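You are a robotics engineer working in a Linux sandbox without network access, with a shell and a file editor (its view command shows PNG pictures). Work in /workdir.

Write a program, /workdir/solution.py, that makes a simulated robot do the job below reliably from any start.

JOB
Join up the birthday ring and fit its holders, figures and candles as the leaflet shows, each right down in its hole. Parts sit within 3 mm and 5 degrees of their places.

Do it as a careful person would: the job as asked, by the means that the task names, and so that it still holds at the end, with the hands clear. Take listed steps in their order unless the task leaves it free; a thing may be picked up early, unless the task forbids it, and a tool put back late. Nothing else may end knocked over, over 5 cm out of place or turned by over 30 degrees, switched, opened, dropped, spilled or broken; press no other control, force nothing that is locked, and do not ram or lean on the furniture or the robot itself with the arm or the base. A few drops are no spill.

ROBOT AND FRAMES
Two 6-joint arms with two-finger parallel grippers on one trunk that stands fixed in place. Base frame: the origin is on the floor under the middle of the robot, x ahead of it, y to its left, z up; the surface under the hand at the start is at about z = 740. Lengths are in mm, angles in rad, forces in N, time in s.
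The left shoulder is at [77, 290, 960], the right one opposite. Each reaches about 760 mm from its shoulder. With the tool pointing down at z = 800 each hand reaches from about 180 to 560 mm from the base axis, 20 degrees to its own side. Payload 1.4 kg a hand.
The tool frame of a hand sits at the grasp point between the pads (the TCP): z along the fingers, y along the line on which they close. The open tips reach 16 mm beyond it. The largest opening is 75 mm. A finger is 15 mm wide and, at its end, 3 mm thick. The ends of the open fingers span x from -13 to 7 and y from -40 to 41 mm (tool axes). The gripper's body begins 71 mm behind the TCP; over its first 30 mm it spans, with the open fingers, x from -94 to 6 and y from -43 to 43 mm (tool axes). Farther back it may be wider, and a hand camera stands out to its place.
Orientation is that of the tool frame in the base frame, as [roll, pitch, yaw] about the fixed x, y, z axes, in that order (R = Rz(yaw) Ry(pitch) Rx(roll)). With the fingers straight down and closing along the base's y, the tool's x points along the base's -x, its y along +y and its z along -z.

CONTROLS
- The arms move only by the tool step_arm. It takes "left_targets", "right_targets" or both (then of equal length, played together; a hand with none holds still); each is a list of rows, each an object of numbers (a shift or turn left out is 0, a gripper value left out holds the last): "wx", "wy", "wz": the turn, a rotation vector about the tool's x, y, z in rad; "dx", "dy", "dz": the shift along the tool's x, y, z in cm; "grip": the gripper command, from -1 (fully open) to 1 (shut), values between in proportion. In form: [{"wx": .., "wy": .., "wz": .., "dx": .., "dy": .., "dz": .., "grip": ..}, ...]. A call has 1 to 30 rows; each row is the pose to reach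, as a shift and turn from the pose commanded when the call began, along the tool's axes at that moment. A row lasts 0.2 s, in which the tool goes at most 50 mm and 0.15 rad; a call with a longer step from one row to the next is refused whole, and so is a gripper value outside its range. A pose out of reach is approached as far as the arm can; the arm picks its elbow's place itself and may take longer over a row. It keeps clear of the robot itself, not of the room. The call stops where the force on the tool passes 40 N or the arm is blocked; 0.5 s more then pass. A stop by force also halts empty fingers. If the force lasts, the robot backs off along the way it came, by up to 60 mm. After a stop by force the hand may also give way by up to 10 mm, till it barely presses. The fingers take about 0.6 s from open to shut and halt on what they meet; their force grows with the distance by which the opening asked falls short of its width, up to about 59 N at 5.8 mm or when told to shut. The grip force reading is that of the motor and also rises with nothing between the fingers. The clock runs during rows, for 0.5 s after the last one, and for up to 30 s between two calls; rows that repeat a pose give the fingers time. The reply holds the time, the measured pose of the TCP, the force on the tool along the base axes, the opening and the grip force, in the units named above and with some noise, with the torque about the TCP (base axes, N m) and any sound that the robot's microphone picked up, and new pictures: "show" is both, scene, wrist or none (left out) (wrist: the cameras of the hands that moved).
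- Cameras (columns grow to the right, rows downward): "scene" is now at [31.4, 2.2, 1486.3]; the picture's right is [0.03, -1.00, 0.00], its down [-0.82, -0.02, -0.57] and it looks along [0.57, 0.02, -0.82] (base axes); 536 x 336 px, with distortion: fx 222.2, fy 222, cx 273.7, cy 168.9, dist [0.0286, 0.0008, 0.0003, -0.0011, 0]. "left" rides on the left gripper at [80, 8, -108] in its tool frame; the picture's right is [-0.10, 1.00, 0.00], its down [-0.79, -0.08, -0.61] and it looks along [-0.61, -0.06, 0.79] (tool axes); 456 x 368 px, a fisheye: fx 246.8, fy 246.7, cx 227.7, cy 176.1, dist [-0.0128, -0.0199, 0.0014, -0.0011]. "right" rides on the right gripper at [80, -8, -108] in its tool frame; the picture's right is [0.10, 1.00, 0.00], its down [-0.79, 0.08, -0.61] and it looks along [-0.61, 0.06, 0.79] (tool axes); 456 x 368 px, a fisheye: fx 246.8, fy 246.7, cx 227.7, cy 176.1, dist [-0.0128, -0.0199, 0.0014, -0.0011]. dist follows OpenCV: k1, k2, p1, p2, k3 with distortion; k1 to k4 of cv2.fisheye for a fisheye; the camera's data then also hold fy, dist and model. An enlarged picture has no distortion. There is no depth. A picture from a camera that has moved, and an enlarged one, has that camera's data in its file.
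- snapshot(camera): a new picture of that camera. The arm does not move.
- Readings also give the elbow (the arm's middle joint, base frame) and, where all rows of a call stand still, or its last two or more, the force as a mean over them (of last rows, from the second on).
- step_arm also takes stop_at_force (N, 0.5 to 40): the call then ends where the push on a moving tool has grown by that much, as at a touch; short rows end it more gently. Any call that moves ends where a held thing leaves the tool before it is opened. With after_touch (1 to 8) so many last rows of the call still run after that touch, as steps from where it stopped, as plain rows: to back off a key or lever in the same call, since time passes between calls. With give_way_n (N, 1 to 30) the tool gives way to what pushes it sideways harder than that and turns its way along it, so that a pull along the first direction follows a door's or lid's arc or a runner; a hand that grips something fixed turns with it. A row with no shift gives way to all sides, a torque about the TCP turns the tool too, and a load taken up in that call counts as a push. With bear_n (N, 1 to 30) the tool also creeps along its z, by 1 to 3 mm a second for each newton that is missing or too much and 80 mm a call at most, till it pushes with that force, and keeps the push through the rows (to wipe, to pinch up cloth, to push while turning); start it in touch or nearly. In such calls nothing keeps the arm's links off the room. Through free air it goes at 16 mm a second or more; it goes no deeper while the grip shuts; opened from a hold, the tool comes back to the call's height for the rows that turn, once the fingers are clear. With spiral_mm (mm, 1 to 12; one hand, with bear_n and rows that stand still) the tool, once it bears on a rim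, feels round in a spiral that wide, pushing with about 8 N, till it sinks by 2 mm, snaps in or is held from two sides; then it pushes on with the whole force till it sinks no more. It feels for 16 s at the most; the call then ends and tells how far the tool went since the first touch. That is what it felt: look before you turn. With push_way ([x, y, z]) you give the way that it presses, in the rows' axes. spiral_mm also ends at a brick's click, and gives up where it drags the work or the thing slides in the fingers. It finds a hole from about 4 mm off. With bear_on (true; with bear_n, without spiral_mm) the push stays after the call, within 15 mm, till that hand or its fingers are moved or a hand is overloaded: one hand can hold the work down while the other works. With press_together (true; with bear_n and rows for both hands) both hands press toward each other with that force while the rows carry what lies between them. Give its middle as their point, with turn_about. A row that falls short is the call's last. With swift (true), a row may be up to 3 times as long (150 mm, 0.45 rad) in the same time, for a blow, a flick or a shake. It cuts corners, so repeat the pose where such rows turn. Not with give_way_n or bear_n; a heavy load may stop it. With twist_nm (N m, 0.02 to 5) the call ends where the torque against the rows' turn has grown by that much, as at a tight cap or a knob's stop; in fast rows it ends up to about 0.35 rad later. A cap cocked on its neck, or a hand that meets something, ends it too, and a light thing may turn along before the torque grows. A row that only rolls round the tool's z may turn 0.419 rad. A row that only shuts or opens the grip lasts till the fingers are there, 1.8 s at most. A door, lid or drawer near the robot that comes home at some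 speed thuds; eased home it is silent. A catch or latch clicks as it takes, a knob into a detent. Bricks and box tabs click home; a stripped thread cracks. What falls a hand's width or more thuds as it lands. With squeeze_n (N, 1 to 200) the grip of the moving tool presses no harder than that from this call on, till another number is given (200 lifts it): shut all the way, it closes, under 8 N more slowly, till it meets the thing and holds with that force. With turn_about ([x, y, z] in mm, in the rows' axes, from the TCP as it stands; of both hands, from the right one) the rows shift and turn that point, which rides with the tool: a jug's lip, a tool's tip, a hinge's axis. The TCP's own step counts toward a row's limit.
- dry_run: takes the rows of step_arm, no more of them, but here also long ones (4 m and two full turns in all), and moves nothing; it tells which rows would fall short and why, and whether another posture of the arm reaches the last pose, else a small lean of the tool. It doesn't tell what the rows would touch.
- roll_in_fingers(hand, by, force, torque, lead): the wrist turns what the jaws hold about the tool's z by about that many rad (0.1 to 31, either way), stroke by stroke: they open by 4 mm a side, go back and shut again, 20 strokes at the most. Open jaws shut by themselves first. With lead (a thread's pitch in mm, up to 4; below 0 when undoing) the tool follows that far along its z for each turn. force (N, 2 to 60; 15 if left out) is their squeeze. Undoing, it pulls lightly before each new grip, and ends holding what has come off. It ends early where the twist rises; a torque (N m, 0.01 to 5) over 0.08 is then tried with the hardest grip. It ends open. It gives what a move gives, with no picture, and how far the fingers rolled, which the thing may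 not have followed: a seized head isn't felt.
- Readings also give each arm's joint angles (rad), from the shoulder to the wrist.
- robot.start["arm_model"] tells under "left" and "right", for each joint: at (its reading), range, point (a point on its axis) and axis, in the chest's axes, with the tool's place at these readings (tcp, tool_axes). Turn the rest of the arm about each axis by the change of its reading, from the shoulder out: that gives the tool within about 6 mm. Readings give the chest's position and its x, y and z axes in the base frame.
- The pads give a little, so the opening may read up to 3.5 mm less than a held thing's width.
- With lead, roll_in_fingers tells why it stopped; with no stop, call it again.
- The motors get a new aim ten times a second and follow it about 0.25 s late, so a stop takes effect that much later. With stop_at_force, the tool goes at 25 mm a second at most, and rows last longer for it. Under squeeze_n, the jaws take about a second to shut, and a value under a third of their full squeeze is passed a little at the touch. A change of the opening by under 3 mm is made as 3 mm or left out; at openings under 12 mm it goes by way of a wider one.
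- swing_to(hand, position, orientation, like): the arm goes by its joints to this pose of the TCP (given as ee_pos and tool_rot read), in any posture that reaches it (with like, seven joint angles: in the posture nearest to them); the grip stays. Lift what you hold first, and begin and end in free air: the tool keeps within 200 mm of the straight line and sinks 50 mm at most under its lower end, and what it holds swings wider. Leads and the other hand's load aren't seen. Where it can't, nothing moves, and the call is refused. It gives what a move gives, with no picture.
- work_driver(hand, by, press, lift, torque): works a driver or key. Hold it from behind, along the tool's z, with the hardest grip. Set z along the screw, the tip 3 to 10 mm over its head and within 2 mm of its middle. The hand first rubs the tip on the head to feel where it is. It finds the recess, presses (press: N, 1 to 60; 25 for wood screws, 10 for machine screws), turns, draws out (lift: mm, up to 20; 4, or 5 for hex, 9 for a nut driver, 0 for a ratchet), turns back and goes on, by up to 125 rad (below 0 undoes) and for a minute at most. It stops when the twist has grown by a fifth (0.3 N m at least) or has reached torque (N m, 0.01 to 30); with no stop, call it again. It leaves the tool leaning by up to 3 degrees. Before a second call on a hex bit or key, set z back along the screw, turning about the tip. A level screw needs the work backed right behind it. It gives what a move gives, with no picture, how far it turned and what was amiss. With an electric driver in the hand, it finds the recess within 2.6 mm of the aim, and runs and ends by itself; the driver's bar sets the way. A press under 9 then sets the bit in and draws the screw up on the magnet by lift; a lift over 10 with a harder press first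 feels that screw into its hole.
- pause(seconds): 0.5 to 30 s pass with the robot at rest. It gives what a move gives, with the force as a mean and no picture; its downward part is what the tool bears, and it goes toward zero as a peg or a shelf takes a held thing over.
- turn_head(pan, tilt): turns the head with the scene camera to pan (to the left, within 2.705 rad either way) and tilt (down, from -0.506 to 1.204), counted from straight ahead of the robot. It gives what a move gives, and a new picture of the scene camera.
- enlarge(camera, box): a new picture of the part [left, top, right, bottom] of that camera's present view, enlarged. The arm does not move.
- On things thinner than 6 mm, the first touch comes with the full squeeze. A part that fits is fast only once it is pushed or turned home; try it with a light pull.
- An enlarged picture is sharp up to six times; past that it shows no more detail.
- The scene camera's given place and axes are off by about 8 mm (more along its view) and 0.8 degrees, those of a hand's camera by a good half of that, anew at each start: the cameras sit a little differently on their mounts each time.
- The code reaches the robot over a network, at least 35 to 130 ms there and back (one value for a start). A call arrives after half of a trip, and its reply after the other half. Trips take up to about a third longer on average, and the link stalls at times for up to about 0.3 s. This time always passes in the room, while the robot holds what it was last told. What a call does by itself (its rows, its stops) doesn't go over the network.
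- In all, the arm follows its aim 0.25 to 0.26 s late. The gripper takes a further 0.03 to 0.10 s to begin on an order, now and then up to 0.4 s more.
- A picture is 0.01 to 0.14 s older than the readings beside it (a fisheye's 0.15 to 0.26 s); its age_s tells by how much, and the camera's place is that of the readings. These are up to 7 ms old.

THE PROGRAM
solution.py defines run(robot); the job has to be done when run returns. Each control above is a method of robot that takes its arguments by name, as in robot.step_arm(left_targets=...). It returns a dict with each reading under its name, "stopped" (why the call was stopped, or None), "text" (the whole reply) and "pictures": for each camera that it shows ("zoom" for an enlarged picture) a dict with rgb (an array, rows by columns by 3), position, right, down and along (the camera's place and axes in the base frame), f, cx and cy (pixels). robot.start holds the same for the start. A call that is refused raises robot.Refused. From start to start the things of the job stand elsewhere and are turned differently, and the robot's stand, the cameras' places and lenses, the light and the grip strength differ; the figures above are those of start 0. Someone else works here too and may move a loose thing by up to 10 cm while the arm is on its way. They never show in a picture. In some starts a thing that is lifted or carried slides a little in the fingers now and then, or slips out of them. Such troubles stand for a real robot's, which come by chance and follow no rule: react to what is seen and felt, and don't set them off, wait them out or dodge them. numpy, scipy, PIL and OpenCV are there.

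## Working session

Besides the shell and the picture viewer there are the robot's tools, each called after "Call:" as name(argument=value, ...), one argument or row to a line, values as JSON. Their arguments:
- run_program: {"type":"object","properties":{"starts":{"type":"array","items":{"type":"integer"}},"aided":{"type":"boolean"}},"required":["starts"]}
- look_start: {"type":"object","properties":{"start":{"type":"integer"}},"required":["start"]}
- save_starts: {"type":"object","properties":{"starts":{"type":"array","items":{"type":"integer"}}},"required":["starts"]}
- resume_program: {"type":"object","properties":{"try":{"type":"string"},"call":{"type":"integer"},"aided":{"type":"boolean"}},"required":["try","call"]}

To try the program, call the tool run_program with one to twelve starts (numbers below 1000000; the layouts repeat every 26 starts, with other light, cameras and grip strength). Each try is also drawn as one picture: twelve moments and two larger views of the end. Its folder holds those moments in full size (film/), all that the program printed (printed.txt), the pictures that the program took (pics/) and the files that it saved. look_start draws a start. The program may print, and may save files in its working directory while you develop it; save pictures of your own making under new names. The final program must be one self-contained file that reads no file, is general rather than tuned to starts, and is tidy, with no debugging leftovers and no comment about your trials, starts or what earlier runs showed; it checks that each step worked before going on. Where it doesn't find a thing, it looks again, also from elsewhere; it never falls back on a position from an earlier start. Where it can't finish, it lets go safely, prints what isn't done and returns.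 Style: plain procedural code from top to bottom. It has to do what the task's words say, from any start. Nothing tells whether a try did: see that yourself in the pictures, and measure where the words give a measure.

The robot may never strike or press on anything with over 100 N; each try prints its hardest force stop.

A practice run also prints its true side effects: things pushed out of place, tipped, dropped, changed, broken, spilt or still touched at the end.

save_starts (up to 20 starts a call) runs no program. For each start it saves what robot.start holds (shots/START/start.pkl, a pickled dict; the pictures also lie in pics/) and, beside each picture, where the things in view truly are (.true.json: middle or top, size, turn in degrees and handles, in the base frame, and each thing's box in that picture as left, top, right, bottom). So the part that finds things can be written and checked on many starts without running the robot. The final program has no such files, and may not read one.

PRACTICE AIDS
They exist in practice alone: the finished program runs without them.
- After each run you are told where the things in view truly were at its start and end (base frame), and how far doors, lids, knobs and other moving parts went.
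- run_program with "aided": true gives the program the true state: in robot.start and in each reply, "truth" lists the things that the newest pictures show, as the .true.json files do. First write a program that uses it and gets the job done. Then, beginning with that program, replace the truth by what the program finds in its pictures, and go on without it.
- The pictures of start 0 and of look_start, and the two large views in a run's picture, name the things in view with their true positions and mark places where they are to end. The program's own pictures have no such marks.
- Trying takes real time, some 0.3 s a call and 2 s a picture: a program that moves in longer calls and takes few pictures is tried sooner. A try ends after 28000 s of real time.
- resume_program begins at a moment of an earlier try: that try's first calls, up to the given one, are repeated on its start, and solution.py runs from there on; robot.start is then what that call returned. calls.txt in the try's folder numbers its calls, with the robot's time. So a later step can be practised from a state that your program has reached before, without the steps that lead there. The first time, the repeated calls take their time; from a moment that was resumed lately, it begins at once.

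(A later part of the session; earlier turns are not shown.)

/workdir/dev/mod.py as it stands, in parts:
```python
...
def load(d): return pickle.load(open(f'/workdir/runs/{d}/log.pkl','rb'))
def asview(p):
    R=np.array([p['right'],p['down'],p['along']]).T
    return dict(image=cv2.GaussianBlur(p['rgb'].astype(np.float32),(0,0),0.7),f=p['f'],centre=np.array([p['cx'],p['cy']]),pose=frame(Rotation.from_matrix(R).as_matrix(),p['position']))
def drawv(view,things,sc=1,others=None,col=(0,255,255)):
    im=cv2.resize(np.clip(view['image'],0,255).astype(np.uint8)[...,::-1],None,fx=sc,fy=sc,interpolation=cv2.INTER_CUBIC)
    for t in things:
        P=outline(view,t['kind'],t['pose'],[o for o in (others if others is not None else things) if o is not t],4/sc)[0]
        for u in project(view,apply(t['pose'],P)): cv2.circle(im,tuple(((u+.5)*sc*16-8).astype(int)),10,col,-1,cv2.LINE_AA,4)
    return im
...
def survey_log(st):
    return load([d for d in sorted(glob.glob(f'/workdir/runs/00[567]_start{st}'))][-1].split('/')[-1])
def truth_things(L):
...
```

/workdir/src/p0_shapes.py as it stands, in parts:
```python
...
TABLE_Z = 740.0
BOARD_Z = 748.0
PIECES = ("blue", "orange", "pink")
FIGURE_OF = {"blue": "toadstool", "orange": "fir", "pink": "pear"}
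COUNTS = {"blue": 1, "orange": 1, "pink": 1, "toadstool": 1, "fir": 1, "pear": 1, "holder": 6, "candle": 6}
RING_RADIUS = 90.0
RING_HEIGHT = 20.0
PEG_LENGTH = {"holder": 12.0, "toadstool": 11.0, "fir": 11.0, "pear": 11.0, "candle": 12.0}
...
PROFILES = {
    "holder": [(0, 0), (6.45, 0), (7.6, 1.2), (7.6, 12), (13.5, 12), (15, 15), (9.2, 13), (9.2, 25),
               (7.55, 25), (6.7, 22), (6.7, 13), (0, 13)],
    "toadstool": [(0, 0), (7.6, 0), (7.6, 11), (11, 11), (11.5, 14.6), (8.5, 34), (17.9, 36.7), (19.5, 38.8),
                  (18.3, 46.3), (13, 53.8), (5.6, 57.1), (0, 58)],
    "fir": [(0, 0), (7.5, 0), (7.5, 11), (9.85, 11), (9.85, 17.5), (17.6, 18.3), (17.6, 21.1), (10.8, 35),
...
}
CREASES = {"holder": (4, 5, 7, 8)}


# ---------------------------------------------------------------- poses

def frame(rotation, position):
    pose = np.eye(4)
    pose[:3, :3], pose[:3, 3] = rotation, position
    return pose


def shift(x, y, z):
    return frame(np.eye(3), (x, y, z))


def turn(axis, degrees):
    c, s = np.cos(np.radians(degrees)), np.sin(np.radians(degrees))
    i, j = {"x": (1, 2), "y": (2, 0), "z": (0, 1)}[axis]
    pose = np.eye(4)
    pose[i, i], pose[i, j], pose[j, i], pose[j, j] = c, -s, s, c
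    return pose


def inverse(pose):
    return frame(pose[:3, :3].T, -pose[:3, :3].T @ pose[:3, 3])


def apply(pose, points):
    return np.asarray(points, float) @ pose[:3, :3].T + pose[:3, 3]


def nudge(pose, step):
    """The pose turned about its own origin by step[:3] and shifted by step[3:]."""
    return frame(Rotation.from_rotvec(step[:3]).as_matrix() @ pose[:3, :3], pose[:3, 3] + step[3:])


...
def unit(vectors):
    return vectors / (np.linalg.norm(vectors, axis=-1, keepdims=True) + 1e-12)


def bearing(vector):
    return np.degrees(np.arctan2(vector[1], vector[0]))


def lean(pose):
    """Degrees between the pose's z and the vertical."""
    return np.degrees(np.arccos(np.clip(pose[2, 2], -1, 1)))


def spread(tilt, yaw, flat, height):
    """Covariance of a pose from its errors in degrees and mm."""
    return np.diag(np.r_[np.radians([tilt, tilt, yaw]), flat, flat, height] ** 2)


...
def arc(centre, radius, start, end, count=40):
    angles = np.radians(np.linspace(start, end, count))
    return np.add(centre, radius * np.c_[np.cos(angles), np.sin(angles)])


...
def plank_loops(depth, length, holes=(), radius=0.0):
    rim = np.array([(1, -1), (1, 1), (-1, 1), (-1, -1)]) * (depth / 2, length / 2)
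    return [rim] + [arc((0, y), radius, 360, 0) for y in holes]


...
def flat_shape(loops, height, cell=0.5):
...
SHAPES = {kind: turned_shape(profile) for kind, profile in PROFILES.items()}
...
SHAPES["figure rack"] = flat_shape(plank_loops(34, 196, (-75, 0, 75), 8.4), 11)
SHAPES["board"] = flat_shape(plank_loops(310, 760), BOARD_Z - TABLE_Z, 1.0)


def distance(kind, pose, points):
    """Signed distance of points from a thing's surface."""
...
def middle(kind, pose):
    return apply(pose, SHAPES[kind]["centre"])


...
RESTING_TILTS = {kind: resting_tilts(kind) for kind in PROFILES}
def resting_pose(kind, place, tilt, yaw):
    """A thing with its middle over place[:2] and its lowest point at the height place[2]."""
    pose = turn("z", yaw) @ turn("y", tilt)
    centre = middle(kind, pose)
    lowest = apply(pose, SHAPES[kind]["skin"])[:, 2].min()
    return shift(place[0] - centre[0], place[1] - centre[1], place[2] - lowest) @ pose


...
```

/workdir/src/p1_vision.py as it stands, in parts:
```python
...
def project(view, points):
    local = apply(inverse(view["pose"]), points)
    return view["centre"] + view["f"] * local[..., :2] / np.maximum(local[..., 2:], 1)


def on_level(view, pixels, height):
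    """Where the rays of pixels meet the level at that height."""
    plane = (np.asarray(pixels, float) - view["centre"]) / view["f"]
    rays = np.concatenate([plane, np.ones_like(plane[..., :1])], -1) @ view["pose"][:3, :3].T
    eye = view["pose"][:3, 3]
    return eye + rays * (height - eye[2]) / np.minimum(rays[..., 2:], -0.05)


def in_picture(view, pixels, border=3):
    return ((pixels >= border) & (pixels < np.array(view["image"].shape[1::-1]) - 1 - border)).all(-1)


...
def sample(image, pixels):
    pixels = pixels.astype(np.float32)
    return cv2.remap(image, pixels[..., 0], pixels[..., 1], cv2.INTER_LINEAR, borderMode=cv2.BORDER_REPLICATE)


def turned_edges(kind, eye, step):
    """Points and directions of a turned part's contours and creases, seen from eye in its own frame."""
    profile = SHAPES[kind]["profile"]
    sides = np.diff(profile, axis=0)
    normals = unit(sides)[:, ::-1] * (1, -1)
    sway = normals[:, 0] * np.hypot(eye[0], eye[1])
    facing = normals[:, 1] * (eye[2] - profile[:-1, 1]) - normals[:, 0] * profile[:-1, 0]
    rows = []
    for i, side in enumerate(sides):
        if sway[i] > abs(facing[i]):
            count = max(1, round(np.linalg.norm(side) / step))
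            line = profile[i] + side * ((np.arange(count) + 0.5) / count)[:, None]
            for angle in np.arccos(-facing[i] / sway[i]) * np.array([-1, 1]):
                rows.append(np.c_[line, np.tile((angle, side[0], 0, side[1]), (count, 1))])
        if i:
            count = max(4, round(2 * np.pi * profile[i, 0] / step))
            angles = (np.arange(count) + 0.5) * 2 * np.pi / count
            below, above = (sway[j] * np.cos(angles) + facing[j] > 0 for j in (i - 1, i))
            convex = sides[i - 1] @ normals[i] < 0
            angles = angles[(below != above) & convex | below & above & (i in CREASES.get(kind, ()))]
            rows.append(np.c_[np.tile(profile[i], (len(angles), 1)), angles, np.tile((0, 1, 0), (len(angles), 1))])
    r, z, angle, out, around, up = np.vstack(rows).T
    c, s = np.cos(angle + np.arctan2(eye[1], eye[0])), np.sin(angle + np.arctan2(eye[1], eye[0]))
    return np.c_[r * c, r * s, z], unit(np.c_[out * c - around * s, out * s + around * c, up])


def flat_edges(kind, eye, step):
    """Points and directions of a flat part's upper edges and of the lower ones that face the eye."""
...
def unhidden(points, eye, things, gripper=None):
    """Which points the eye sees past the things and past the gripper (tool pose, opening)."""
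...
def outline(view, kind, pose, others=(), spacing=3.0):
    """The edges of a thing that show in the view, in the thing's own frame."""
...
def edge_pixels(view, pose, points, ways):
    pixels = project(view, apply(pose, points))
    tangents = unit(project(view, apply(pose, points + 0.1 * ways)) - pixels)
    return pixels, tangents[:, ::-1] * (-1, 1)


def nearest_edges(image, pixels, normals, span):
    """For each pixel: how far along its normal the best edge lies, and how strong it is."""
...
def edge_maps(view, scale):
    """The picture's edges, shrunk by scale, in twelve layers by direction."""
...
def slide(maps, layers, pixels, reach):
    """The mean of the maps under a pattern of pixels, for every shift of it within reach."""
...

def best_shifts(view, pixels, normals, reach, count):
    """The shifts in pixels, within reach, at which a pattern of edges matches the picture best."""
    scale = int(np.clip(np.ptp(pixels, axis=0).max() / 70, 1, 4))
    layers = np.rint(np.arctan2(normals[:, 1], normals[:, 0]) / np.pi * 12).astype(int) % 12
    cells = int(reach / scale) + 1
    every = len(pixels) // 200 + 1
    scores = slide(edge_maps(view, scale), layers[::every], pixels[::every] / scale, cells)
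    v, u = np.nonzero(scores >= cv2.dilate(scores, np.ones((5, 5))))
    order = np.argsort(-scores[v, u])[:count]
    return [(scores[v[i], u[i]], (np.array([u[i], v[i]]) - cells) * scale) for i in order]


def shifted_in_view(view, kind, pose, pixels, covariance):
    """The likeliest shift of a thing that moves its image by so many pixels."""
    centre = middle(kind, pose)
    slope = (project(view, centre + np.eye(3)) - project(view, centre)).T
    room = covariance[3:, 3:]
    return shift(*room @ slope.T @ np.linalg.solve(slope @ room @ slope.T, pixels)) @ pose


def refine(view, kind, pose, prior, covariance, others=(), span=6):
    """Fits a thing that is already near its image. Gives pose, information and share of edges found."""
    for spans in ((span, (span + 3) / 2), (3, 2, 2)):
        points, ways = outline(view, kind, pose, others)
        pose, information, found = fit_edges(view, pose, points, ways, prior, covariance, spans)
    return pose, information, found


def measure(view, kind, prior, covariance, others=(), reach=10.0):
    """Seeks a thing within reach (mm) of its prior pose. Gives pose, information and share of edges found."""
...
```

View /workdir/tmp/a.png

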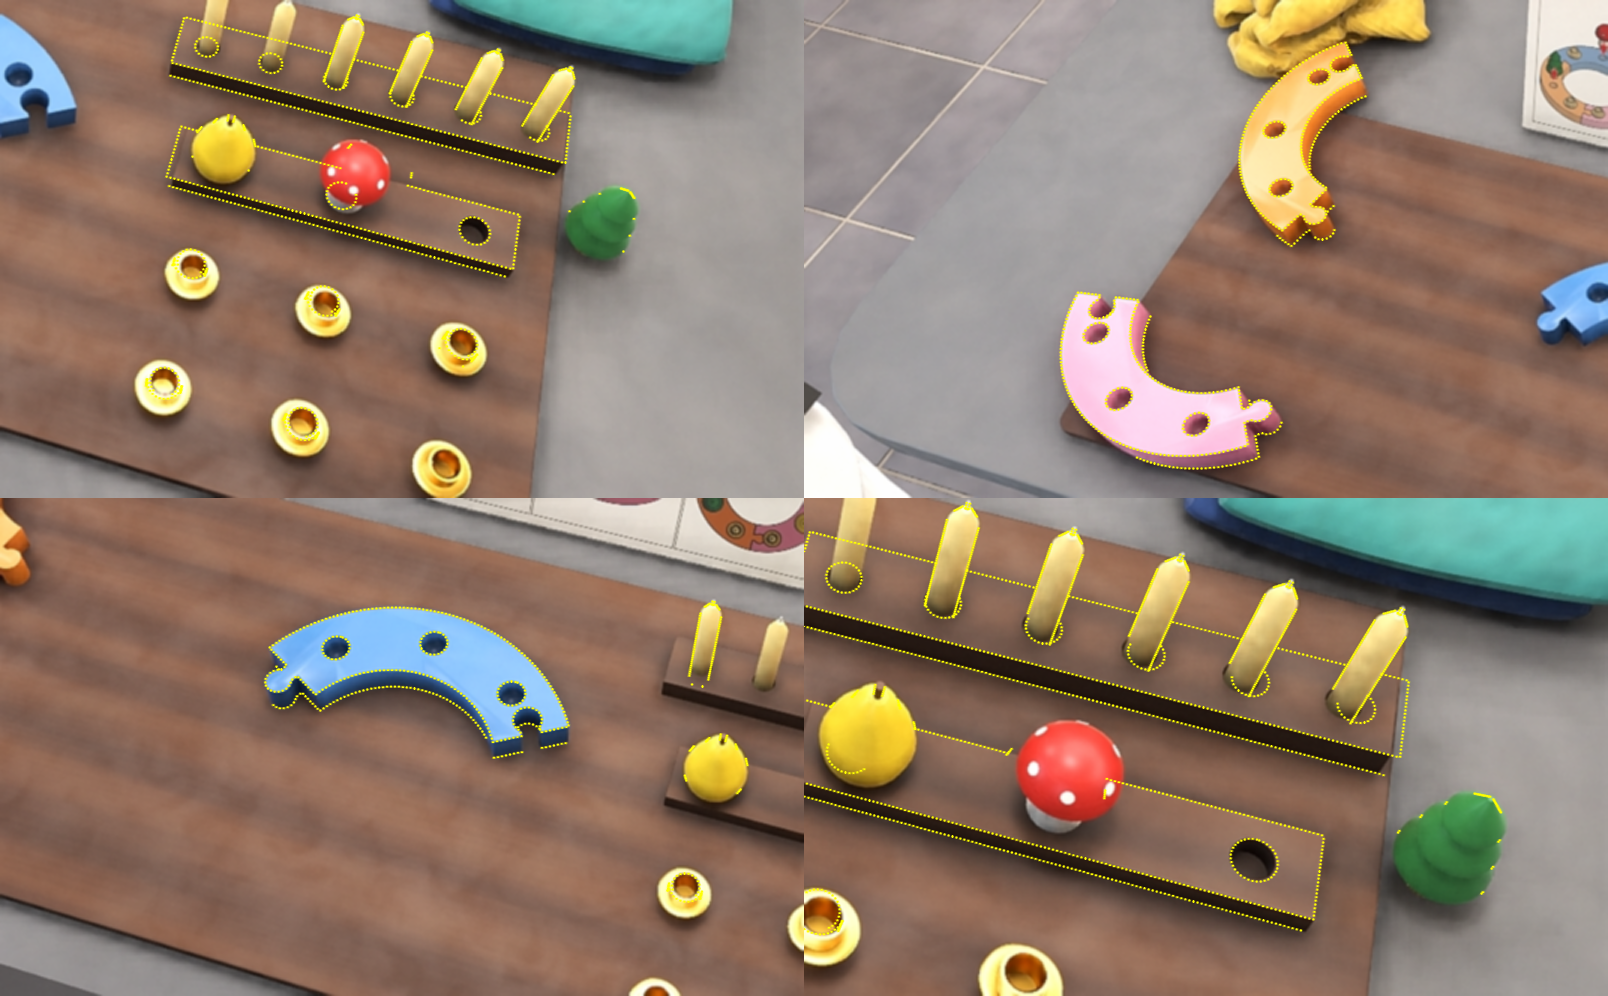

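```bash
cd /workdir; sed -i 's/convex = sides\[i - 1\] @ normals\[i\] < 0/convex = sides[i - 1] @ normals[i] > 0/' src/p1_vision.py
cat >> src/p1_vision.py <<'EOF'


def mosaic(views, f=1000.0):
    """Joins views that share one eye and direction, evening out their exposures."""
    spans = [(np.array([(0, 0), view["image"].shape[1::-1]]) - view["centre"]) / view["f"] * f for view in views]
    low, high = np.min(spans, (0, 1)), np.max(spans, (0, 1))
    size = tuple((high - low).astype(int))
    image = np.zeros(size[::-1] + (3,), np.float32)
    depth = np.zeros(size[::-1], np.float32)
    for view in views:
        zoom = f / view["f"]
        warp = np.c_[np.eye(2) * zoom, -low - zoom * view["centre"]]
        tile = cv2.warpAffine(view["image"], warp, size, flags=cv2.INTER_CUBIC, borderMode=cv2.BORDER_REPLICATE)
        inner = cv2.erode(cv2.warpAffine(np.full(view["image"].shape[:2], 255, np.uint8), warp, size) // 255,
                          np.ones((5, 5)), borderValue=0)
        weight = np.minimum(cv2.distanceTransform(inner, cv2.DIST_L2, 3), 12) * view["f"] ** 4 / f ** 4
        shared = (weight > 0) & (depth > 0) & (tile.max(2) < 220)
        if shared.sum() > 200:
            tile *= np.median(image[shared] / (tile[shared] + 0.5), axis=0)
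        depth += weight
        image += (tile - image) * (weight / np.maximum(depth, 1e-9))[..., None]
    return {"image": image, "f": f, "centre": -low, "pose": views[0]["pose"]}
EOF
cat > tmp/mk_mos.py <<'EOF'
exec(open('/workdir/dev/mod.py').read())
import os;os.makedirs('/workdir/tmp/mos',exist_ok=True)
for st in range(26):
    L=survey_log(st);Z=[asview(r['pictures']['zoom']) for t,r in L if 'zoom' in r.get('pictures',{})]
    S=[r['pictures']['scene'] for t,r in L if 'scene' in r.get('pictures',{})][-1]
    b=asview(S);K=np.array([[S['f'],0,S['cx']],[0,S['fy'],S['cy']],[0,0,1]]);b['image']=cv2.undistort(b['image'],K,np.array(S['dist']))
    uv=project(b,[(x,y,748) for x in(170,720) for y in(-330,800)]);lo=np.maximum(uv.min(0),0).astype(int);hi=uv.max(0).astype(int)
    b['image']=b['image'][lo[1]:hi[1],lo[0]:hi[0]];b['centre']=b['centre']-lo
    m=mosaic([b]+Z);m['image']=m['image'].astype(np.float16)
    pickle.dump((m,truth_things(L)),open(f'/workdir/tmp/mos/{st}.pkl','wb'))
EOF
python3 tmp/mk_mos.py
cat >> dev/mod.py <<'EOF'
def mos(st):
    m,T=pickle.load(open(f'/workdir/tmp/mos/{st}.pkl','rb'));m['image']=m['image'].astype(np.float32);return m,T
EOF
cat > tmp/t.py <<'EOF'
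exec(open('/workdir/dev/mod.py').read())
from collections import defaultdict
COL=defaultdict(list);ims=[]
for st in range(26):
    v,TH=mos(st);obs=[]
    for t in TH:
        if t['kind'] in PIECES and t['tilt']<1:
            P,I,f=measure(v,t['kind'],t['pose'],spread(2,2,20,20),[],35)
            if f>.7: obs.append((t,P))
    pts=np.array([(90,0,20),(45,78,20),(45,-78,20)])
    A=np.vstack([apply(P,pts) for t,P in obs]);B=np.vstack([apply(t['pose'],pts) for t,P in obs])
    for t in TH:
        if t['kind']=='holder' and t['tilt']<1: pass
    Rr=Rotation.align_vectors(B-B.mean(0),A-A.mean(0))[0].as_matrix();C=frame(Rr,B.mean(0)-Rr@A.mean(0));v['pose']=C@v['pose']
    pickle.dump(v['pose'],open(f'/workdir/tmp/mos/{st}.cal','wb'))
    def col(P): 
        c=sample(v['image'],project(v,P)[None])[0];return c
    ang=np.radians([-30,-20,-12,12,20,30])
    F=[]
    for t,P in obs:
        P=C@P;COL[t['kind']].append(np.median(col(apply(P,np.c_[90*np.cos(ang),90*np.sin(ang),0*ang+20])),0));F.append(middle(t['kind'],P)[2]-758)
    for t in TH:
        if t['kind'] in PIECES or t['tilt']>1: continue
        P,I,f=measure(v,t['kind'],t['pose'],spread(.5,2,4,.5),[],8);F.append(f)
        k=t['kind'];Q={'holder':np.c_[arc((0,0),12,0,360,12),np.full(12,14)],'candle':np.c_[np.zeros((6,2)),np.arange(30,78,8)],'toadstool':np.c_[arc((0,0),5,0,360,12),np.full(12,50)]}.get(k,np.array([[0,0,30.]]))
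        if st==5 or f<.6: print(st,k,P[:3,3]-t['pose'][:3,3],round(f,2))
        COL[k].append(np.median(col(apply(P,Q)),0))
    c=[t for t in TH if t['kind']=='candle'][0]['pose'][:3,3]
    COL['board'].append(np.median(col(c+np.array([(-200,y,0) for y in range(100,300,10)])),0));COL['table'].append(np.median(col(c+np.array([(x,-280,0) for x in range(-200,0,10)])),0))
    if st in(0,3,9,11,14,16): ims.append(drawv(v,[])[60:-100,150:])
for k,c in COL.items():
    c=np.array(c);h=cv2.cvtColor(c[None].astype(np.float32),cv2.COLOR_RGB2HSV)[0];h[:,0]=(h[:,0]+60)%360-60
    print(k,len(c),'H',np.percentile(h[:,0],[0,10,50,90,100]),'S',np.percentile(h[:,1],[0,10,50,90,100]),'V',np.percentile(h[:,2],[0,10,50,90,100]))
tile(ims,2,sc=.65)
EOF
python3 tmp/t.py
```

```text
5 holder [-1.84  0.35 -0.08] 0.81
5 candle [-0.73 -0.38  0.08] 0.78
5 holder [-2.19  0.26 -0.07] 0.82
5 candle [-0.67 -0.45  0.05] 0.78
5 holder [-2.48  0.09 -0.04] 0.87
5 candle [-1.   -0.54  0.03] 0.8
5 holder [-1.97  0.75 -0.05] 0.83
5 candle [-1.52 -0.62  0.04] 0.78
5 holder [-2.33  0.56 -0.07] 0.88
5 candle [-1.94 -0.7   0.09] 0.76
5 holder [-2.69  0.48 -0.02] 0.91
5 candle [-1.05 -1.18  0.06] 0.79
5 toadstool [-1.1  -0.26  0.29] 0.92
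21 candle [7.66 0.74 0.08] 0.51
23 candle [ 0.8  -1.34  0.08] 0.56
blue 26 H [191.92 206.95 210.74 211.66 213.52] S [0.3  0.4  0.44 0.48 0.5 ] V [194.75 197.54 211.95 228.59 238.56]
orange 25 H [30.22 33.39 38.7  45.5  59.59] S [0.28 0.32 0.35 0.51 0.52] V [204.1  211.85 225.16 237.73 255.38]
pink 26 H [-55.96 -54.12 -39.1  -13.9  298.71] S [0.   0.06 0.13 0.19 0.21] V [202.6  211.22 224.95 237.41 255.59]
holder 151 H [38.79 42.86 51.25 57.7  68.11] S [0.07 0.17 0.43 0.63 0.72] V [181.07 202.31 218.73 233.33 246.84]
candle 156 H [37.28 39.75 42.05 44.73 57.36] S [0.36 0.41 0.46 0.5  0.55] V [147.85 166.41 183.35 211.78 241.86]
toadstool 26 H [0.37 1.98 3.21 4.38 5.61] S [0.46 0.53 0.56 0.61 0.63] V [198.01 206.59 221.18 233.18 245.49]
board 26 H [15.16 17.25 18.62 19.52 21.26] S [0.33 0.36 0.4  0.44 0.45] V [113.71 116.98 127.55 145.64 154.52]
table 26 H [  3.3    7.39  20.66  36.88 265.68] S [0.01 0.03 0.05 0.12 0.13] V [120.37 127.64 139.31 156.78 169.92]
```

View /workdir/tmp/a.png

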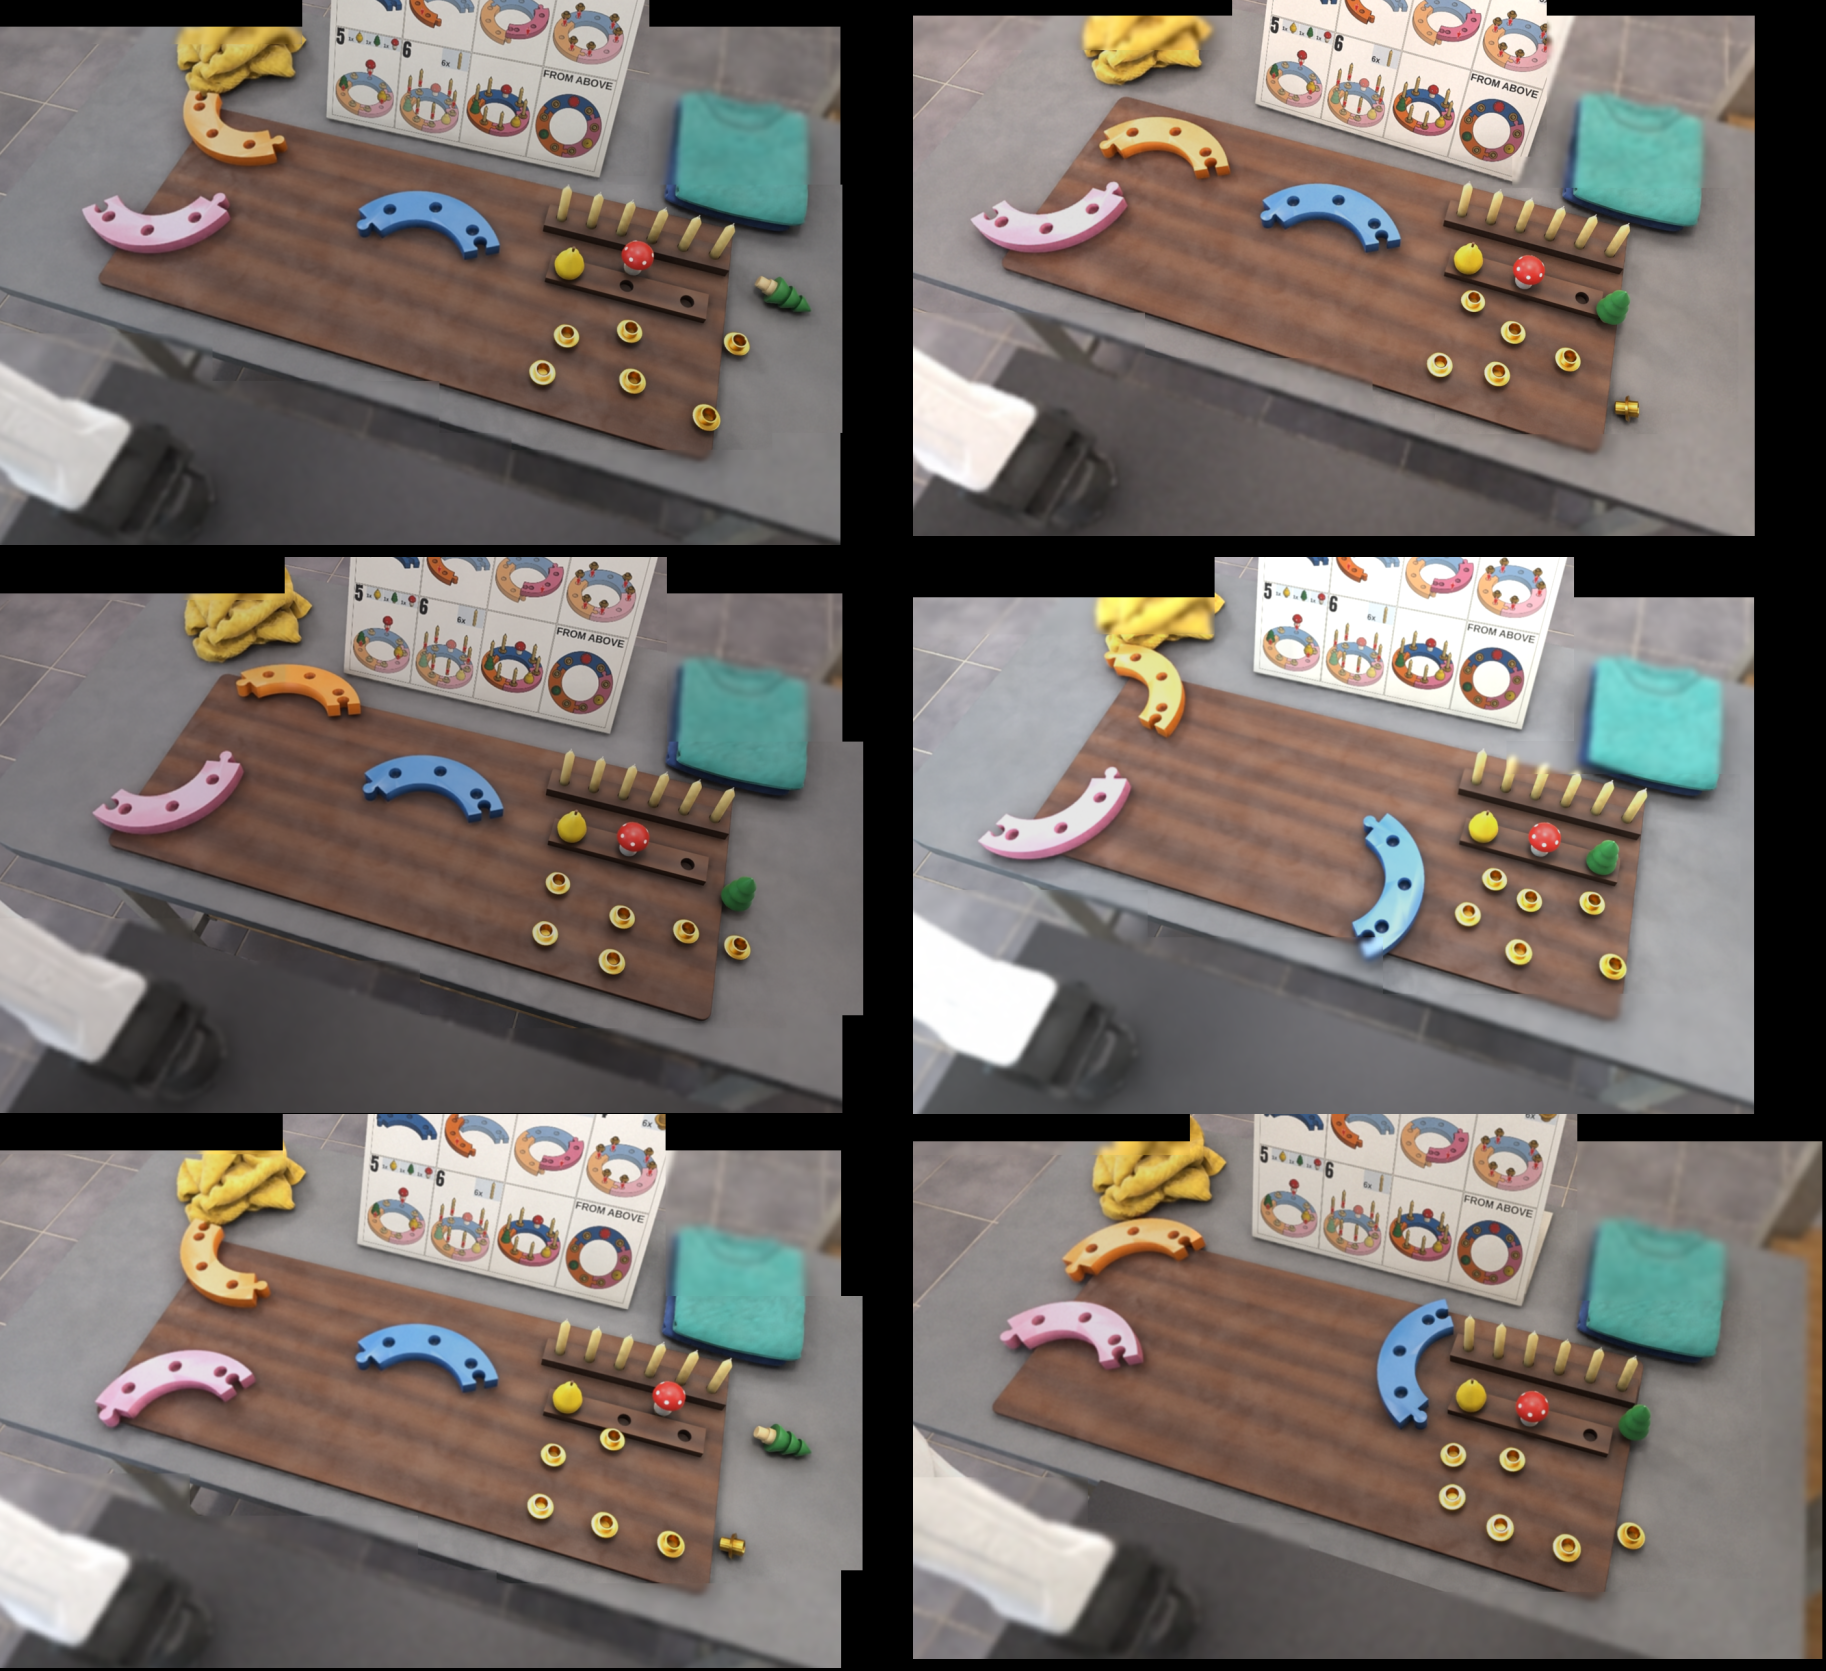

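```bash
cd /workdir
python3 - <<'EOF'
s=open('/workdir/src/p1_vision.py').read()
a=s.index('def best_shifts');b=s.index('def shifted_in_view')
s=s[:a]+'''def best_shifts(view, pixels, normals, reach, count, tint=None):
    """The shifts within reach (pixels) at which a pattern of edges, and of tinted spots, matches best."""
    scale = int(np.clip(np.ptp(pixels, axis=0).max() / 70, 1, 4))
    layers = np.rint(np.arctan2(normals[:, 1], normals[:, 0]) / np.pi * 12).astype(int) % 12
    cells = int(reach / scale) + 1
    every = len(pixels) // 150 + 1
    scores = slide(edge_maps(view, scale), layers[::every], pixels[::every] / scale, cells)
    if tint is not None:
        mask, spots = tint
        scores *= 0.3 + slide(mask[None, ::scale, ::scale], [0] * len(spots), spots / scale, cells)
    v, u = np.nonzero(scores >= cv2.dilate(scores, np.ones((5, 5))))
    order = np.argsort(-scores[v, u])[:count]
    return [(scores[v[i], u[i]], (np.array([u[i], v[i]]) - cells) * scale) for i in order]


'''+s[b:]
open('/workdir/src/p1_vision.py','w').write(s)
s=open('/workdir/src/p0_shapes.py').read()
s=s.replace('SHAPES["board"] = flat_shape(plank_loops(310, 760), BOARD_Z - TABLE_Z, 1.0)\n','')
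s=s.replace('FIGURE_OF =','RACKS = ("candle rack", "figure rack")\nFIGURE_OF =')
s=s.replace('''COUNTS = {"blue": 1, "orange": 1, "pink": 1, "toadstool": 1, "fir": 1, "pear": 1, "holder": 6, "candle": 6}''','''COUNTS = {"blue": 1, "orange": 1, "pink": 1, "candle rack": 1, "figure rack": 1,
          "toadstool": 1, "fir": 1, "pear": 1, "candle": 6, "holder": 6}''')
s=s.replace('''CREASES = {"holder": (4, 5, 7, 8)}
''','''CREASES = {"holder": (4, 5, 7, 8)}

# All that is known in a run: the robot, its last reply, the arms, the board and the things.
state = {}
''')
open('/workdir/src/p0_shapes.py','w').write(s)
EOF
cat > src/p2_survey.py <<'EOF'


# ---------------------------------------------------------------- finding things
# A thing is a dict: kind, pose, and the pose's covariance as "error".

# Least and greatest hue, least saturation, and least brightness relative to the picture's median.
TINTS = {"blue": (180, 235, 0.2, 0.6), "orange": (24, 66, 0.2, 1.15), "pink": (280, 368, 0.05, 1.15),
         "toadstool": (345, 371, 0.4, 0.4), "fir": (90, 160, 0.25, 0.2), "pear": (40, 66, 0.45, 0.6),
         "candle": (28, 64, 0.2, 0.6), "holder": (27, 72, 0.15, 0.4), "board": (4, 27, 0.24, 0.4)}
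# The stretch of a turned part's axis that shows its tint.
TINTED = {"toadstool": (42, 52), "fir": (24, 58), "pear": (20, 48), "candle": (24, 74), "holder": (8, 22)}
# Heights at which a part's lowest point can come to rest.
LEVELS = np.r_[TABLE_Z, BOARD_Z + np.array([0, 8, 11, 16, 20])]
GOOD_MATCH = 0.55


def tint_mask(view, kind):
    if "hsv" not in view:
        view["hsv"] = cv2.cvtColor(np.maximum(view["image"], 0), cv2.COLOR_RGB2HSV)
        view["hsv"][..., 2] /= np.median(view["hsv"][..., 2][view["hsv"][..., 2] > 1])
    hue, saturation, value = np.moveaxis(view["hsv"], -1, 0)
    if kind in RACKS:
        return ((value < 0.55) & (value > 0.01)).astype(np.float32)
    low, high, pale, dark = TINTS[kind]
    mask = ((hue - low) % 360 < high - low) & (saturation > pale) & (value > dark)
    if kind == "pink":
        mask |= (saturation < 0.13) & (value > 1.35)
    return mask.astype(np.float32)


def tint_spots(kind):
    if kind in TINTED:
        return np.c_[np.zeros((7, 2)), np.linspace(*TINTED[kind], 7)]
    if kind in RACKS:
        return np.c_[np.full(7, -17.0), np.linspace(-90, 90, 7), np.full(7, 5.0)]
    return np.vstack([np.c_[arc((0, 0), radius, -55, 55, 10), np.full(10, RING_HEIGHT)] for radius in (73, 107)])


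def quality(view, mask, kind, pose, found, others):
    """How well edges and tint bear out a fitted pose, from 0 to 1."""
    spots = apply(pose, tint_spots(kind))
    spots = spots[unhidden(spots, view["pose"][:3, 3], others) & in_picture(view, project(view, spots))]
    if len(spots) < 3:
        return 0.0
    return found * min(1.0, 0.4 + sample(mask, project(view, spots)[None]).mean())


def on_board(points):
    """Points in the board's frame, and their distance from its rim (below 0 inside)."""
    local = apply(inverse(state["board"]), points)
    return local, (np.abs(local[..., :2]) - state["board size"] / 2).max(-1)


def ground_gap(points):
    """Signed distance of points from the table and the board."""
    points = np.asarray(points, float)
    return np.minimum(points[..., 2] - TABLE_Z, np.maximum(on_board(points)[1], points[..., 2] - BOARD_Z))


def thing_gap(points, things):
    """Signed distance of points from the nearest of the things; far things are left out."""
    gap = np.full(len(points), 50.0)
    for thing in things:
        near = np.linalg.norm(points - middle(thing["kind"], thing["pose"]), axis=1) < SHAPES[thing["kind"]]["reach"] + 25
        if near.any():
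            gap[near] = np.minimum(gap[near], distance(thing["kind"], thing["pose"], points[near]))
    return gap


def settled(view, kind, pose, others):
    """Slides a pose along the line of sight to the lowest level at which it is clear of all else."""
    eye, centre = view["pose"][:3, 3], middle(kind, pose)
    lowest = apply(pose, SHAPES[kind]["skin"])[:, 2].min()
    for level in LEVELS:
        moved = shift(*(eye - centre) * (level - lowest) / (eye[2] - centre[2])) @ pose
        skin = apply(moved, SHAPES[kind]["skin"])
        if min(ground_gap(skin).min(), thing_gap(skin, others).min()) > -2.2:
            return moved
    return None


def search_spots(view, mask, kind, known):
    """Points that cover the tinted patches near the board which no small known part explains."""
    shape = SHAPES[kind]
    scale = view["f"] / (view["pose"][2, 3] - BOARD_Z)
    cell = int(scale * (12 if kind in PROFILES else 24))
    share = cv2.blur(mask, (cell // 2, cell // 2))[::cell // 2, ::cell // 2]
    v, u = np.nonzero(share > 0.5)
    pixels = np.c_[u, v][np.argsort(-share[v, u], kind="stable")] * (cell // 2)
    points = on_level(view, pixels, BOARD_Z + (15 if kind in PROFILES else shape["height"]))
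    local, outside = on_board(points)
    wanted = (outside < (0 if kind in RACKS else 200)) & (local[:, 0] < state["board size"][0] / 2 + shape["reach"])
    wanted &= local[:, 0] > -state["board size"][0] / 2 - 50
    small = [dict(thing, halo=2.5) for thing in known if thing["kind"] in PROFILES]
    pixels = pixels[wanted][unhidden(points[wanted], view["pose"][:3, 3], small)]
    spots = []
    for pixel in pixels:
        if all(np.abs(pixel - spot).max() > cell for spot in spots):
            spots.append(pixel)
    return spots, 1.3 * cell


def search(view, kind, tilts, known):
    """Seeks a kind anywhere in the view, resting at one of the tilts. Gives (quality, pose), best first."""
    shape = SHAPES[kind]
    mask = tint_mask(view, kind)
    spots, reach = search_spots(view, mask, kind, known)
    turns = np.arange(-30, 31, 3) if kind in RACKS else np.arange(0, 360, 420 / shape["reach"])
    attitudes = [resting_pose(kind, (0, 0, BOARD_Z), tilt, yaw) for tilt in tilts
                 for yaw in ([0] if kind in PROFILES and tilt % 180 == 0 else turns)]
    hits = []
    for spot in spots:
        tried = []
        for attitude in attitudes:
            anchor = apply(attitude, tint_spots(kind).mean(0))
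            pose = shift(*on_level(view, spot, anchor[2]) - anchor) @ attitude
            if kind in PROFILES:
                points, ways = outline(view, kind, pose, spacing=2.0)
            else:
                points, ways = flat_edges(kind, apply(inverse(pose), view["pose"][:3, 3]), 8.0)
            if len(points) > 12:
                tint = mask, project(view, apply(pose, tint_spots(kind)))
                tried += [(score, offset, pose) for score, offset
                          in best_shifts(view, *edge_pixels(view, pose, points, ways), reach, 1, tint)]
        hits += sorted(tried, key=lambda hit: -hit[0])[:3]
    results = []
    for _, offset, pose in sorted(hits, key=lambda hit: -hit[0])[:8 + 5 * COUNTS[kind]]:
        error = spread(*((8, 6, 8, 12) if kind in PIECES else (1, 3, 8, 1) if lean(pose) < 1 else (8, 12, 8, 1)))
        pose = shifted_in_view(view, kind, pose, offset, spread(1, 1, 1, 0.01))
        solids = [thing for thing in known if thing["kind"] not in PROFILES or kind == "candle"]
        if kind in PROFILES:
            pose = settled(view, kind, pose, solids)
        if pose is not None:
            pose, _, found = refine(view, kind, pose, pose, error, known, 5)
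            results.append((quality(view, mask, kind, pose, found, known), pose))
    return sorted(results, key=lambda result: -result[0])


def sighted(view, kind, pose):
    """A thing as one view places it: less sure along the line of sight than across it."""
    error = spread(0.4 if kind in PIECES else 1.5 if lean(pose) < 8 else 8, 0.4 if kind in PIECES else 8, 1, 1)
    ray = unit(middle(kind, pose) - view["pose"][:3, 3])
    error[3:, 3:] += np.outer(ray, ray) * (0 if kind in PIECES else 2.0) ** 2
    return {"kind": kind, "pose": pose, "error": error}


def of_kind(kind, things=None):
    return [thing for thing in (state["things"] if things is None else things) if thing["kind"] == kind]


def is_new(kind, pose, things):
    """Whether a pose is not just another sight of one of the things."""
    apart = [np.linalg.norm(middle(kind, pose) - middle(thing["kind"], thing["pose"])) for thing in things
             if thing["kind"] == kind or (thing["kind"] in RACKS and kind in RACKS)]
    return all(gap > (50 if kind in RACKS else 11 if kind == "candle" else 20) for gap in apart)


def confirm(view, kind, pose, others):
    """The thing, if the view shows one at about that pose."""
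    error = spread(3, 2, 4, 3) if kind in PIECES else spread(1.5 if lean(pose) < 8 else 6, 6, 3, 0.5)
    pose, _, found = measure(view, kind, pose, error, others, 5)
    if quality(view, tint_mask(view, kind), kind, pose, found, others) < GOOD_MATCH:
        return None
    return sighted(view, kind, pose)


def seats(kind, things=None):
    """Where the leaflet puts parts of this kind, given where the parts that take them are."""
    if kind in PIECES:
        return [blue["pose"] @ turn("z", 120 * PIECES.index(kind)) for blue in of_kind("blue", things)]
    if kind == "candle":
        holders = [holder for holder in of_kind("holder", things) if is_seated(holder, things)]
        return [holder["pose"] @ shift(0, 0, 25 - PEG_LENGTH[kind]) for holder in holders]
    depth = shift(RING_RADIUS, 0, RING_HEIGHT - PEG_LENGTH[kind])
    return [piece["pose"] @ turn("z", angle) @ depth for name in PIECES for piece in of_kind(name, things)
            for angle in ((-40, 40) if kind == "holder" else (0,) * (FIGURE_OF[name] == kind))]


def joint_errors(pose, other, ends=(-60, 60)):
    """How far a piece's knob and socket lie from where they would lie at the other pose."""
    points = [apply(turn("z", end), (RING_RADIUS, 10.45, RING_HEIGHT / 2)) for end in ends]
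    return apply(pose, points) - apply(other, points)


def sits_at(kind, pose, seat):
    if kind in PIECES:
        errors = joint_errors(pose, seat)
        return np.linalg.norm(errors[:, :2], axis=1).max() < 12 and np.abs(errors[:, 2]).max() < 4
    error = pose[:3, 3] - seat[:3, 3]
    return np.hypot(error[0], error[1]) < 3.2 and abs(error[2]) < 4 and lean(inverse(seat) @ pose) < 7


def is_seated(thing, things=None):
    return any(sits_at(thing["kind"], thing["pose"], seat) for seat in seats(thing["kind"], things))


def take_stock(view, expected, kept=()):
    """All things that the view shows: those expected first, then those in their seats, then the rest."""
    things = list(kept)
    for kind, count in COUNTS.items():
        tilts = RESTING_TILTS.get(kind, [0])
        for stage in ("expected", "seated", tilts[:1], tilts[1:]):
            if len(of_kind(kind, things)) >= count:
                break
            later = [thing for thing in expected if list(COUNTS).index(thing["kind"]) > list(COUNTS).index(kind)]
            if stage in ("expected", "seated"):
                poses = [thing["pose"] for thing in of_kind(kind, expected)]
                if stage == "seated":
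                    poses = [] if kind in RACKS else seats(kind, things)
                for pose in poses:
                    thing = is_new(kind, pose, things) and confirm(view, kind, pose, things + later)
                    if thing and len(of_kind(kind, things)) < count and is_new(kind, thing["pose"], things):
                        things.append(thing)
            elif stage:
                for score, pose in search(view, kind, stage, things):
                    if score > GOOD_MATCH and len(of_kind(kind, things)) < count and is_new(kind, pose, things):
                        things.append(sighted(view, kind, pose))
    return things


def find_board(view):
    """Sets the board's pose and size, and the stretch behind it where the leaflet stands."""
    grid = np.stack(np.meshgrid(np.arange(100, 800, 2.0), np.arange(-450, 900, 2.0), [BOARD_Z]), -1)[:, :, 0]
    brown = (sample(tint_mask(view, "board"), project(view, grid)) > 0.5).astype(np.uint8)
    brown = cv2.morphologyEx(brown, cv2.MORPH_OPEN, np.ones((11, 11)))
    rims = cv2.findContours(brown, cv2.RETR_EXTERNAL, cv2.CHAIN_APPROX_SIMPLE)[0]
    if not rims:
        return False
    rim = max(rims, key=cv2.contourArea)[:, 0]
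    centre, size, angle = cv2.minAreaRect(grid[rim[:, 1], rim[:, 0], :2].astype(np.float32))
    state["board"] = shift(*centre, BOARD_Z) @ turn("z", (angle + 45) % 90 - 45)
    state["board size"] = np.sort(size) + 2.0
    behind = np.stack(np.meshgrid(state["board size"][0] / 2 + np.arange(30, 90, 2.0), np.arange(-500, 500, 5.0), [0]),
                      -1)[:, :, 0]
    hsv = sample(view["hsv"], project(view, apply(state["board"], behind)))
    white = behind[((hsv[..., 1] < 0.2) & (hsv[..., 2] > 1.3)).mean(1) > 0.3, 0, 1]
    state["leaflet"] = (white.min() - 10, white.max() + 10) if len(white) else (-500, 500)
    return True


def head_correction(view, pieces):
    """The correction of the head camera's pose that lays the pieces flat on the board."""
    sights = []
    for piece in pieces:
        pose = refine(view, piece["kind"], piece["pose"], piece["pose"], spread(10, 5, 30, 30))[0]
        sights.append(inverse(view["pose"]) @ pose @ shift(74, 0, 0))

    def errors(step):
        poses = [nudge(view["pose"], step) @ sight for sight in sights]
        flat = np.array([np.r_[pose[:2, 2] / 0.005, (pose[2, 3] - BOARD_Z) / 0.7] for pose in poses])
        return np.r_[step / np.r_[[0.014] * 3, 8, 8, 10], (flat / (1 + (flat ** 2).sum(1)[:, None] / soft) ** 0.4).ravel()]

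    step = np.zeros(6)
    for soft in (3000, 100, 9):
        step = least_squares(errors, step, x_scale=[0.01] * 3 + [5] * 3).x
    return nudge(view["pose"], step) @ inverse(view["pose"])
EOF
cat > tmp/sv.py <<'EOF'
exec(open('/workdir/dev/mod.py').read())
ims=[];cv2.setNumThreads(1)
_s=search
def search(view,kind,tilts,known):
    r=_s(view,kind,tilts,known);o=[];sel=list(known)
    for q,p in r:
        if is_new(kind,p,sel): o.append(q);sel.append(dict(kind=kind,pose=p))
    n=COUNTS[kind]-len(of_kind(kind,known));Q.append(f"{kind[:4]}{'L' if tilts[0] else ''}:"+'/'.join('%d'%(100*q) for q in o[max(0,n-2 if kind=='holder' else n-1):n+1]));return r
for st in map(int,sys.argv[1:]):
    v,TH=mos(st);t0=time.time();Q=[]
    find_board(v)
    pcs=[]
    for k in PIECES:
        r=search(v,k,[0],[])
        if r and r[0][0]>GOOD_MATCH: pcs.append(sighted(v,k,r[0][1]))
    C=head_correction(v,pcs);v['pose']=C@v['pose']
    for p in pcs: p['pose']=C@refine(dict(v,pose=inverse(C)@v['pose']),p['kind'],p['pose'],p['pose'],spread(10,5,30,30))[0]
    find_board(v)
    T=take_stock(v,pcs);state['things']=T
    E=[]
    for t in TH:
        c=[middle(x['kind'],x['pose']) if t['kind'] not in PIECES else apply(x['pose'],(70.7,0,10)) for x in of_kind(t['kind'],T)]
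        E.append(min((x-t['centre'] for x in c),key=np.linalg.norm) if c else [99]*3)
    E=np.array(E);m=np.median(E,0);m[2]=0
    print(st,len(T),' '.join(Q),'| off',m[:2].round(0),'max',abs(E-m).max(0).round(1),state['board size'].round(),np.array(state['leaflet']).astype(int),'%.0fs'%(time.time()-t0),flush=True)
    pickle.dump({k:state[k] for k in('things','board','board size','leaflet')},open(f'/workdir/tmp/mos/{st}.world','wb'))
    ims.append(drawv(v,T)[150:-200,250:-100])
tile(ims[:4],2,sc=.85)
EOF
OMP_NUM_THREADS=1 python3 tmp/sv.py 0 3 9 16
```

```text
0 19 blue:97 oran:97/59 pink:97/56 cand:42 figu:68 toad:89/9 fir:30 firL:79 pear:92/38 cand:74/39 hold:83/82/42 | off [-3.  3.] max [3.2 1.  0.5] [320. 778.] [-205  245] 20s
3 20 blue:96/49 oran:97/52 pink:97/55 cand:67/45 figu:59 toad:100/18 fir:80 pear:91/37 cand:92/42 hold:79/42/39 holdL:69/50 | off [ 2. -3.] max [5.6 1.1 7.7] [320. 778.] [-240  200] 19s
9 20 blue:96/52 oran:50/49 pink:99/57 oran:72/51 cand:65/49 figu:58/35 toad:95/23 fir:84 pear:89/35 cand:87/38 hold:80/79/36 | off [ 8. -0.] max [5.  2.4 7.7] [330. 778.] [-220  225] 14s
16 20 blue:97 oran:94/53 pink:96/47 cand:65/52 figu:57/44 toad:97/25 fir:75 pear:91/34 cand:84/31 hold:77/76/39 | off [-8. -7.] max [5.8 1.7 7.9] [320. 787.] [-225  220] 13s
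```

```bash
cd /workdir; cat > tmp/t.py <<'EOF'
exec(open('/workdir/dev/mod.py').read())
ims=[]
for st in (3,8,12,13):
  v,TH=mos(st);v['pose']=pickle.load(open(f'/workdir/tmp/mos/{st}.cal','rb'))
  c=np.mean([t['pose'][:3,3] for t in TH if t['kind']=='candle'],0);cs=[t['pose'][:3,3] for t in TH if t['kind']=='candle'];yaw=bearing(cs[0]-cs[-1])-90
  base=shift(*c)@turn('z',yaw);got=[]
  for name,off,D,holes in (('candle rack',(0,0,0),[34,240,16,7,40],np.arange(-2.5,3)),('figure rack',(-75,0,0),[34,200,11,8.4,75],np.arange(-1,2)),('board',(-110,272,-8),[316,776,8,1,1],np.zeros(0))):
    D=np.array(D,float);P=base@shift(*off);SHAPES[name]=flat_shape(plank_loops(D[0],D[1],holes*D[4],D[3]),D[2],1.)
    oth=[t for t in TH]
    P=measure(v,name,P,spread(.1,1,5,.1),oth,8)[0]
    pts,ways=outline(v,name,P,oth);D0=D.copy()
    def mod(D):
        q=pts.copy();h=(abs(q[:,0])<D0[0]/2-1)&(abs(q[:,1])<D0[1]/2-1);q[~h,:2]*=D[:2]/D0[:2];q[:,2]*=D[2]/D0[2]
        k=holes[abs(q[h,1:2]-holes*D0[4]).argmin(1)] if len(holes) else 0*q[h,1];q[h,0]*=D[3]/D0[3];q[h,1]=(q[h,1]-k*D0[4])*D[3]/D0[3]+k*D[4];return q
    for S in (5,3,2,2):
        uv,n=edge_pixels(v,P,mod(D),ways);d,w=nearest_edges(v['image'],uv,n,S);tg=uv+d[:,None]*n;k=w>2
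        x=least_squares(lambda x:np.r_[((project(v,apply(P@shift(x[5],x[6],0)@turn('z',x[7]),mod(D+x[:5])))-tg)*n).sum(1)[k],x*.01],np.zeros(8),loss='cauchy',f_scale=.5).x
        D=D+x[:5];P=P@shift(x[5],x[6],0)@turn('z',x[7])
    print(st,name,D,(inverse(base)@P)[:3,3])
EOF
python3 tmp/t.py
```

```text
3 candle rack [ 36.14 240.55  15.65   7.36  40.06] [-0.88 -1.02  0.01]
3 figure rack [ 35.76 199.34  11.72   8.54  74.89] [-76.46  -0.85   0.  ]
3 board [319.35 780.03   7.71   1.     1.  ] [-100.92  264.4    -7.94]
8 candle rack [ 36.19 239.97  15.55   7.36  40.15] [-0.49 -0.01  0.  ]
8 figure rack [ 35.84 199.45  11.64   8.44  74.96] [-76.14   0.14   0.  ]
8 board [319.07 777.07   7.67   1.     1.  ] [-100.89  263.4    -7.9 ]
12 candle rack [ 36.29 240.67  15.65   7.39  40.22] [-0.36 -0.33  0.02]
12 figure rack [ 35.79 200.22  11.69   8.44  75.26] [-75.83  -0.04   0.02]
12 board [321.76 787.67  -0.     1.     1.  ] [-97.03 266.13  -7.97]
13 candle rack [ 36.43 239.99  15.37   7.31  40.18] [-0.75 -0.49  0.  ]
13 figure rack [ 35.95 200.51  11.43   8.53  75.56] [-76.79   0.25   0.  ]
13 board [323.46 785.19   0.     1.     1.  ] [-96.87 266.93  -7.85]
```

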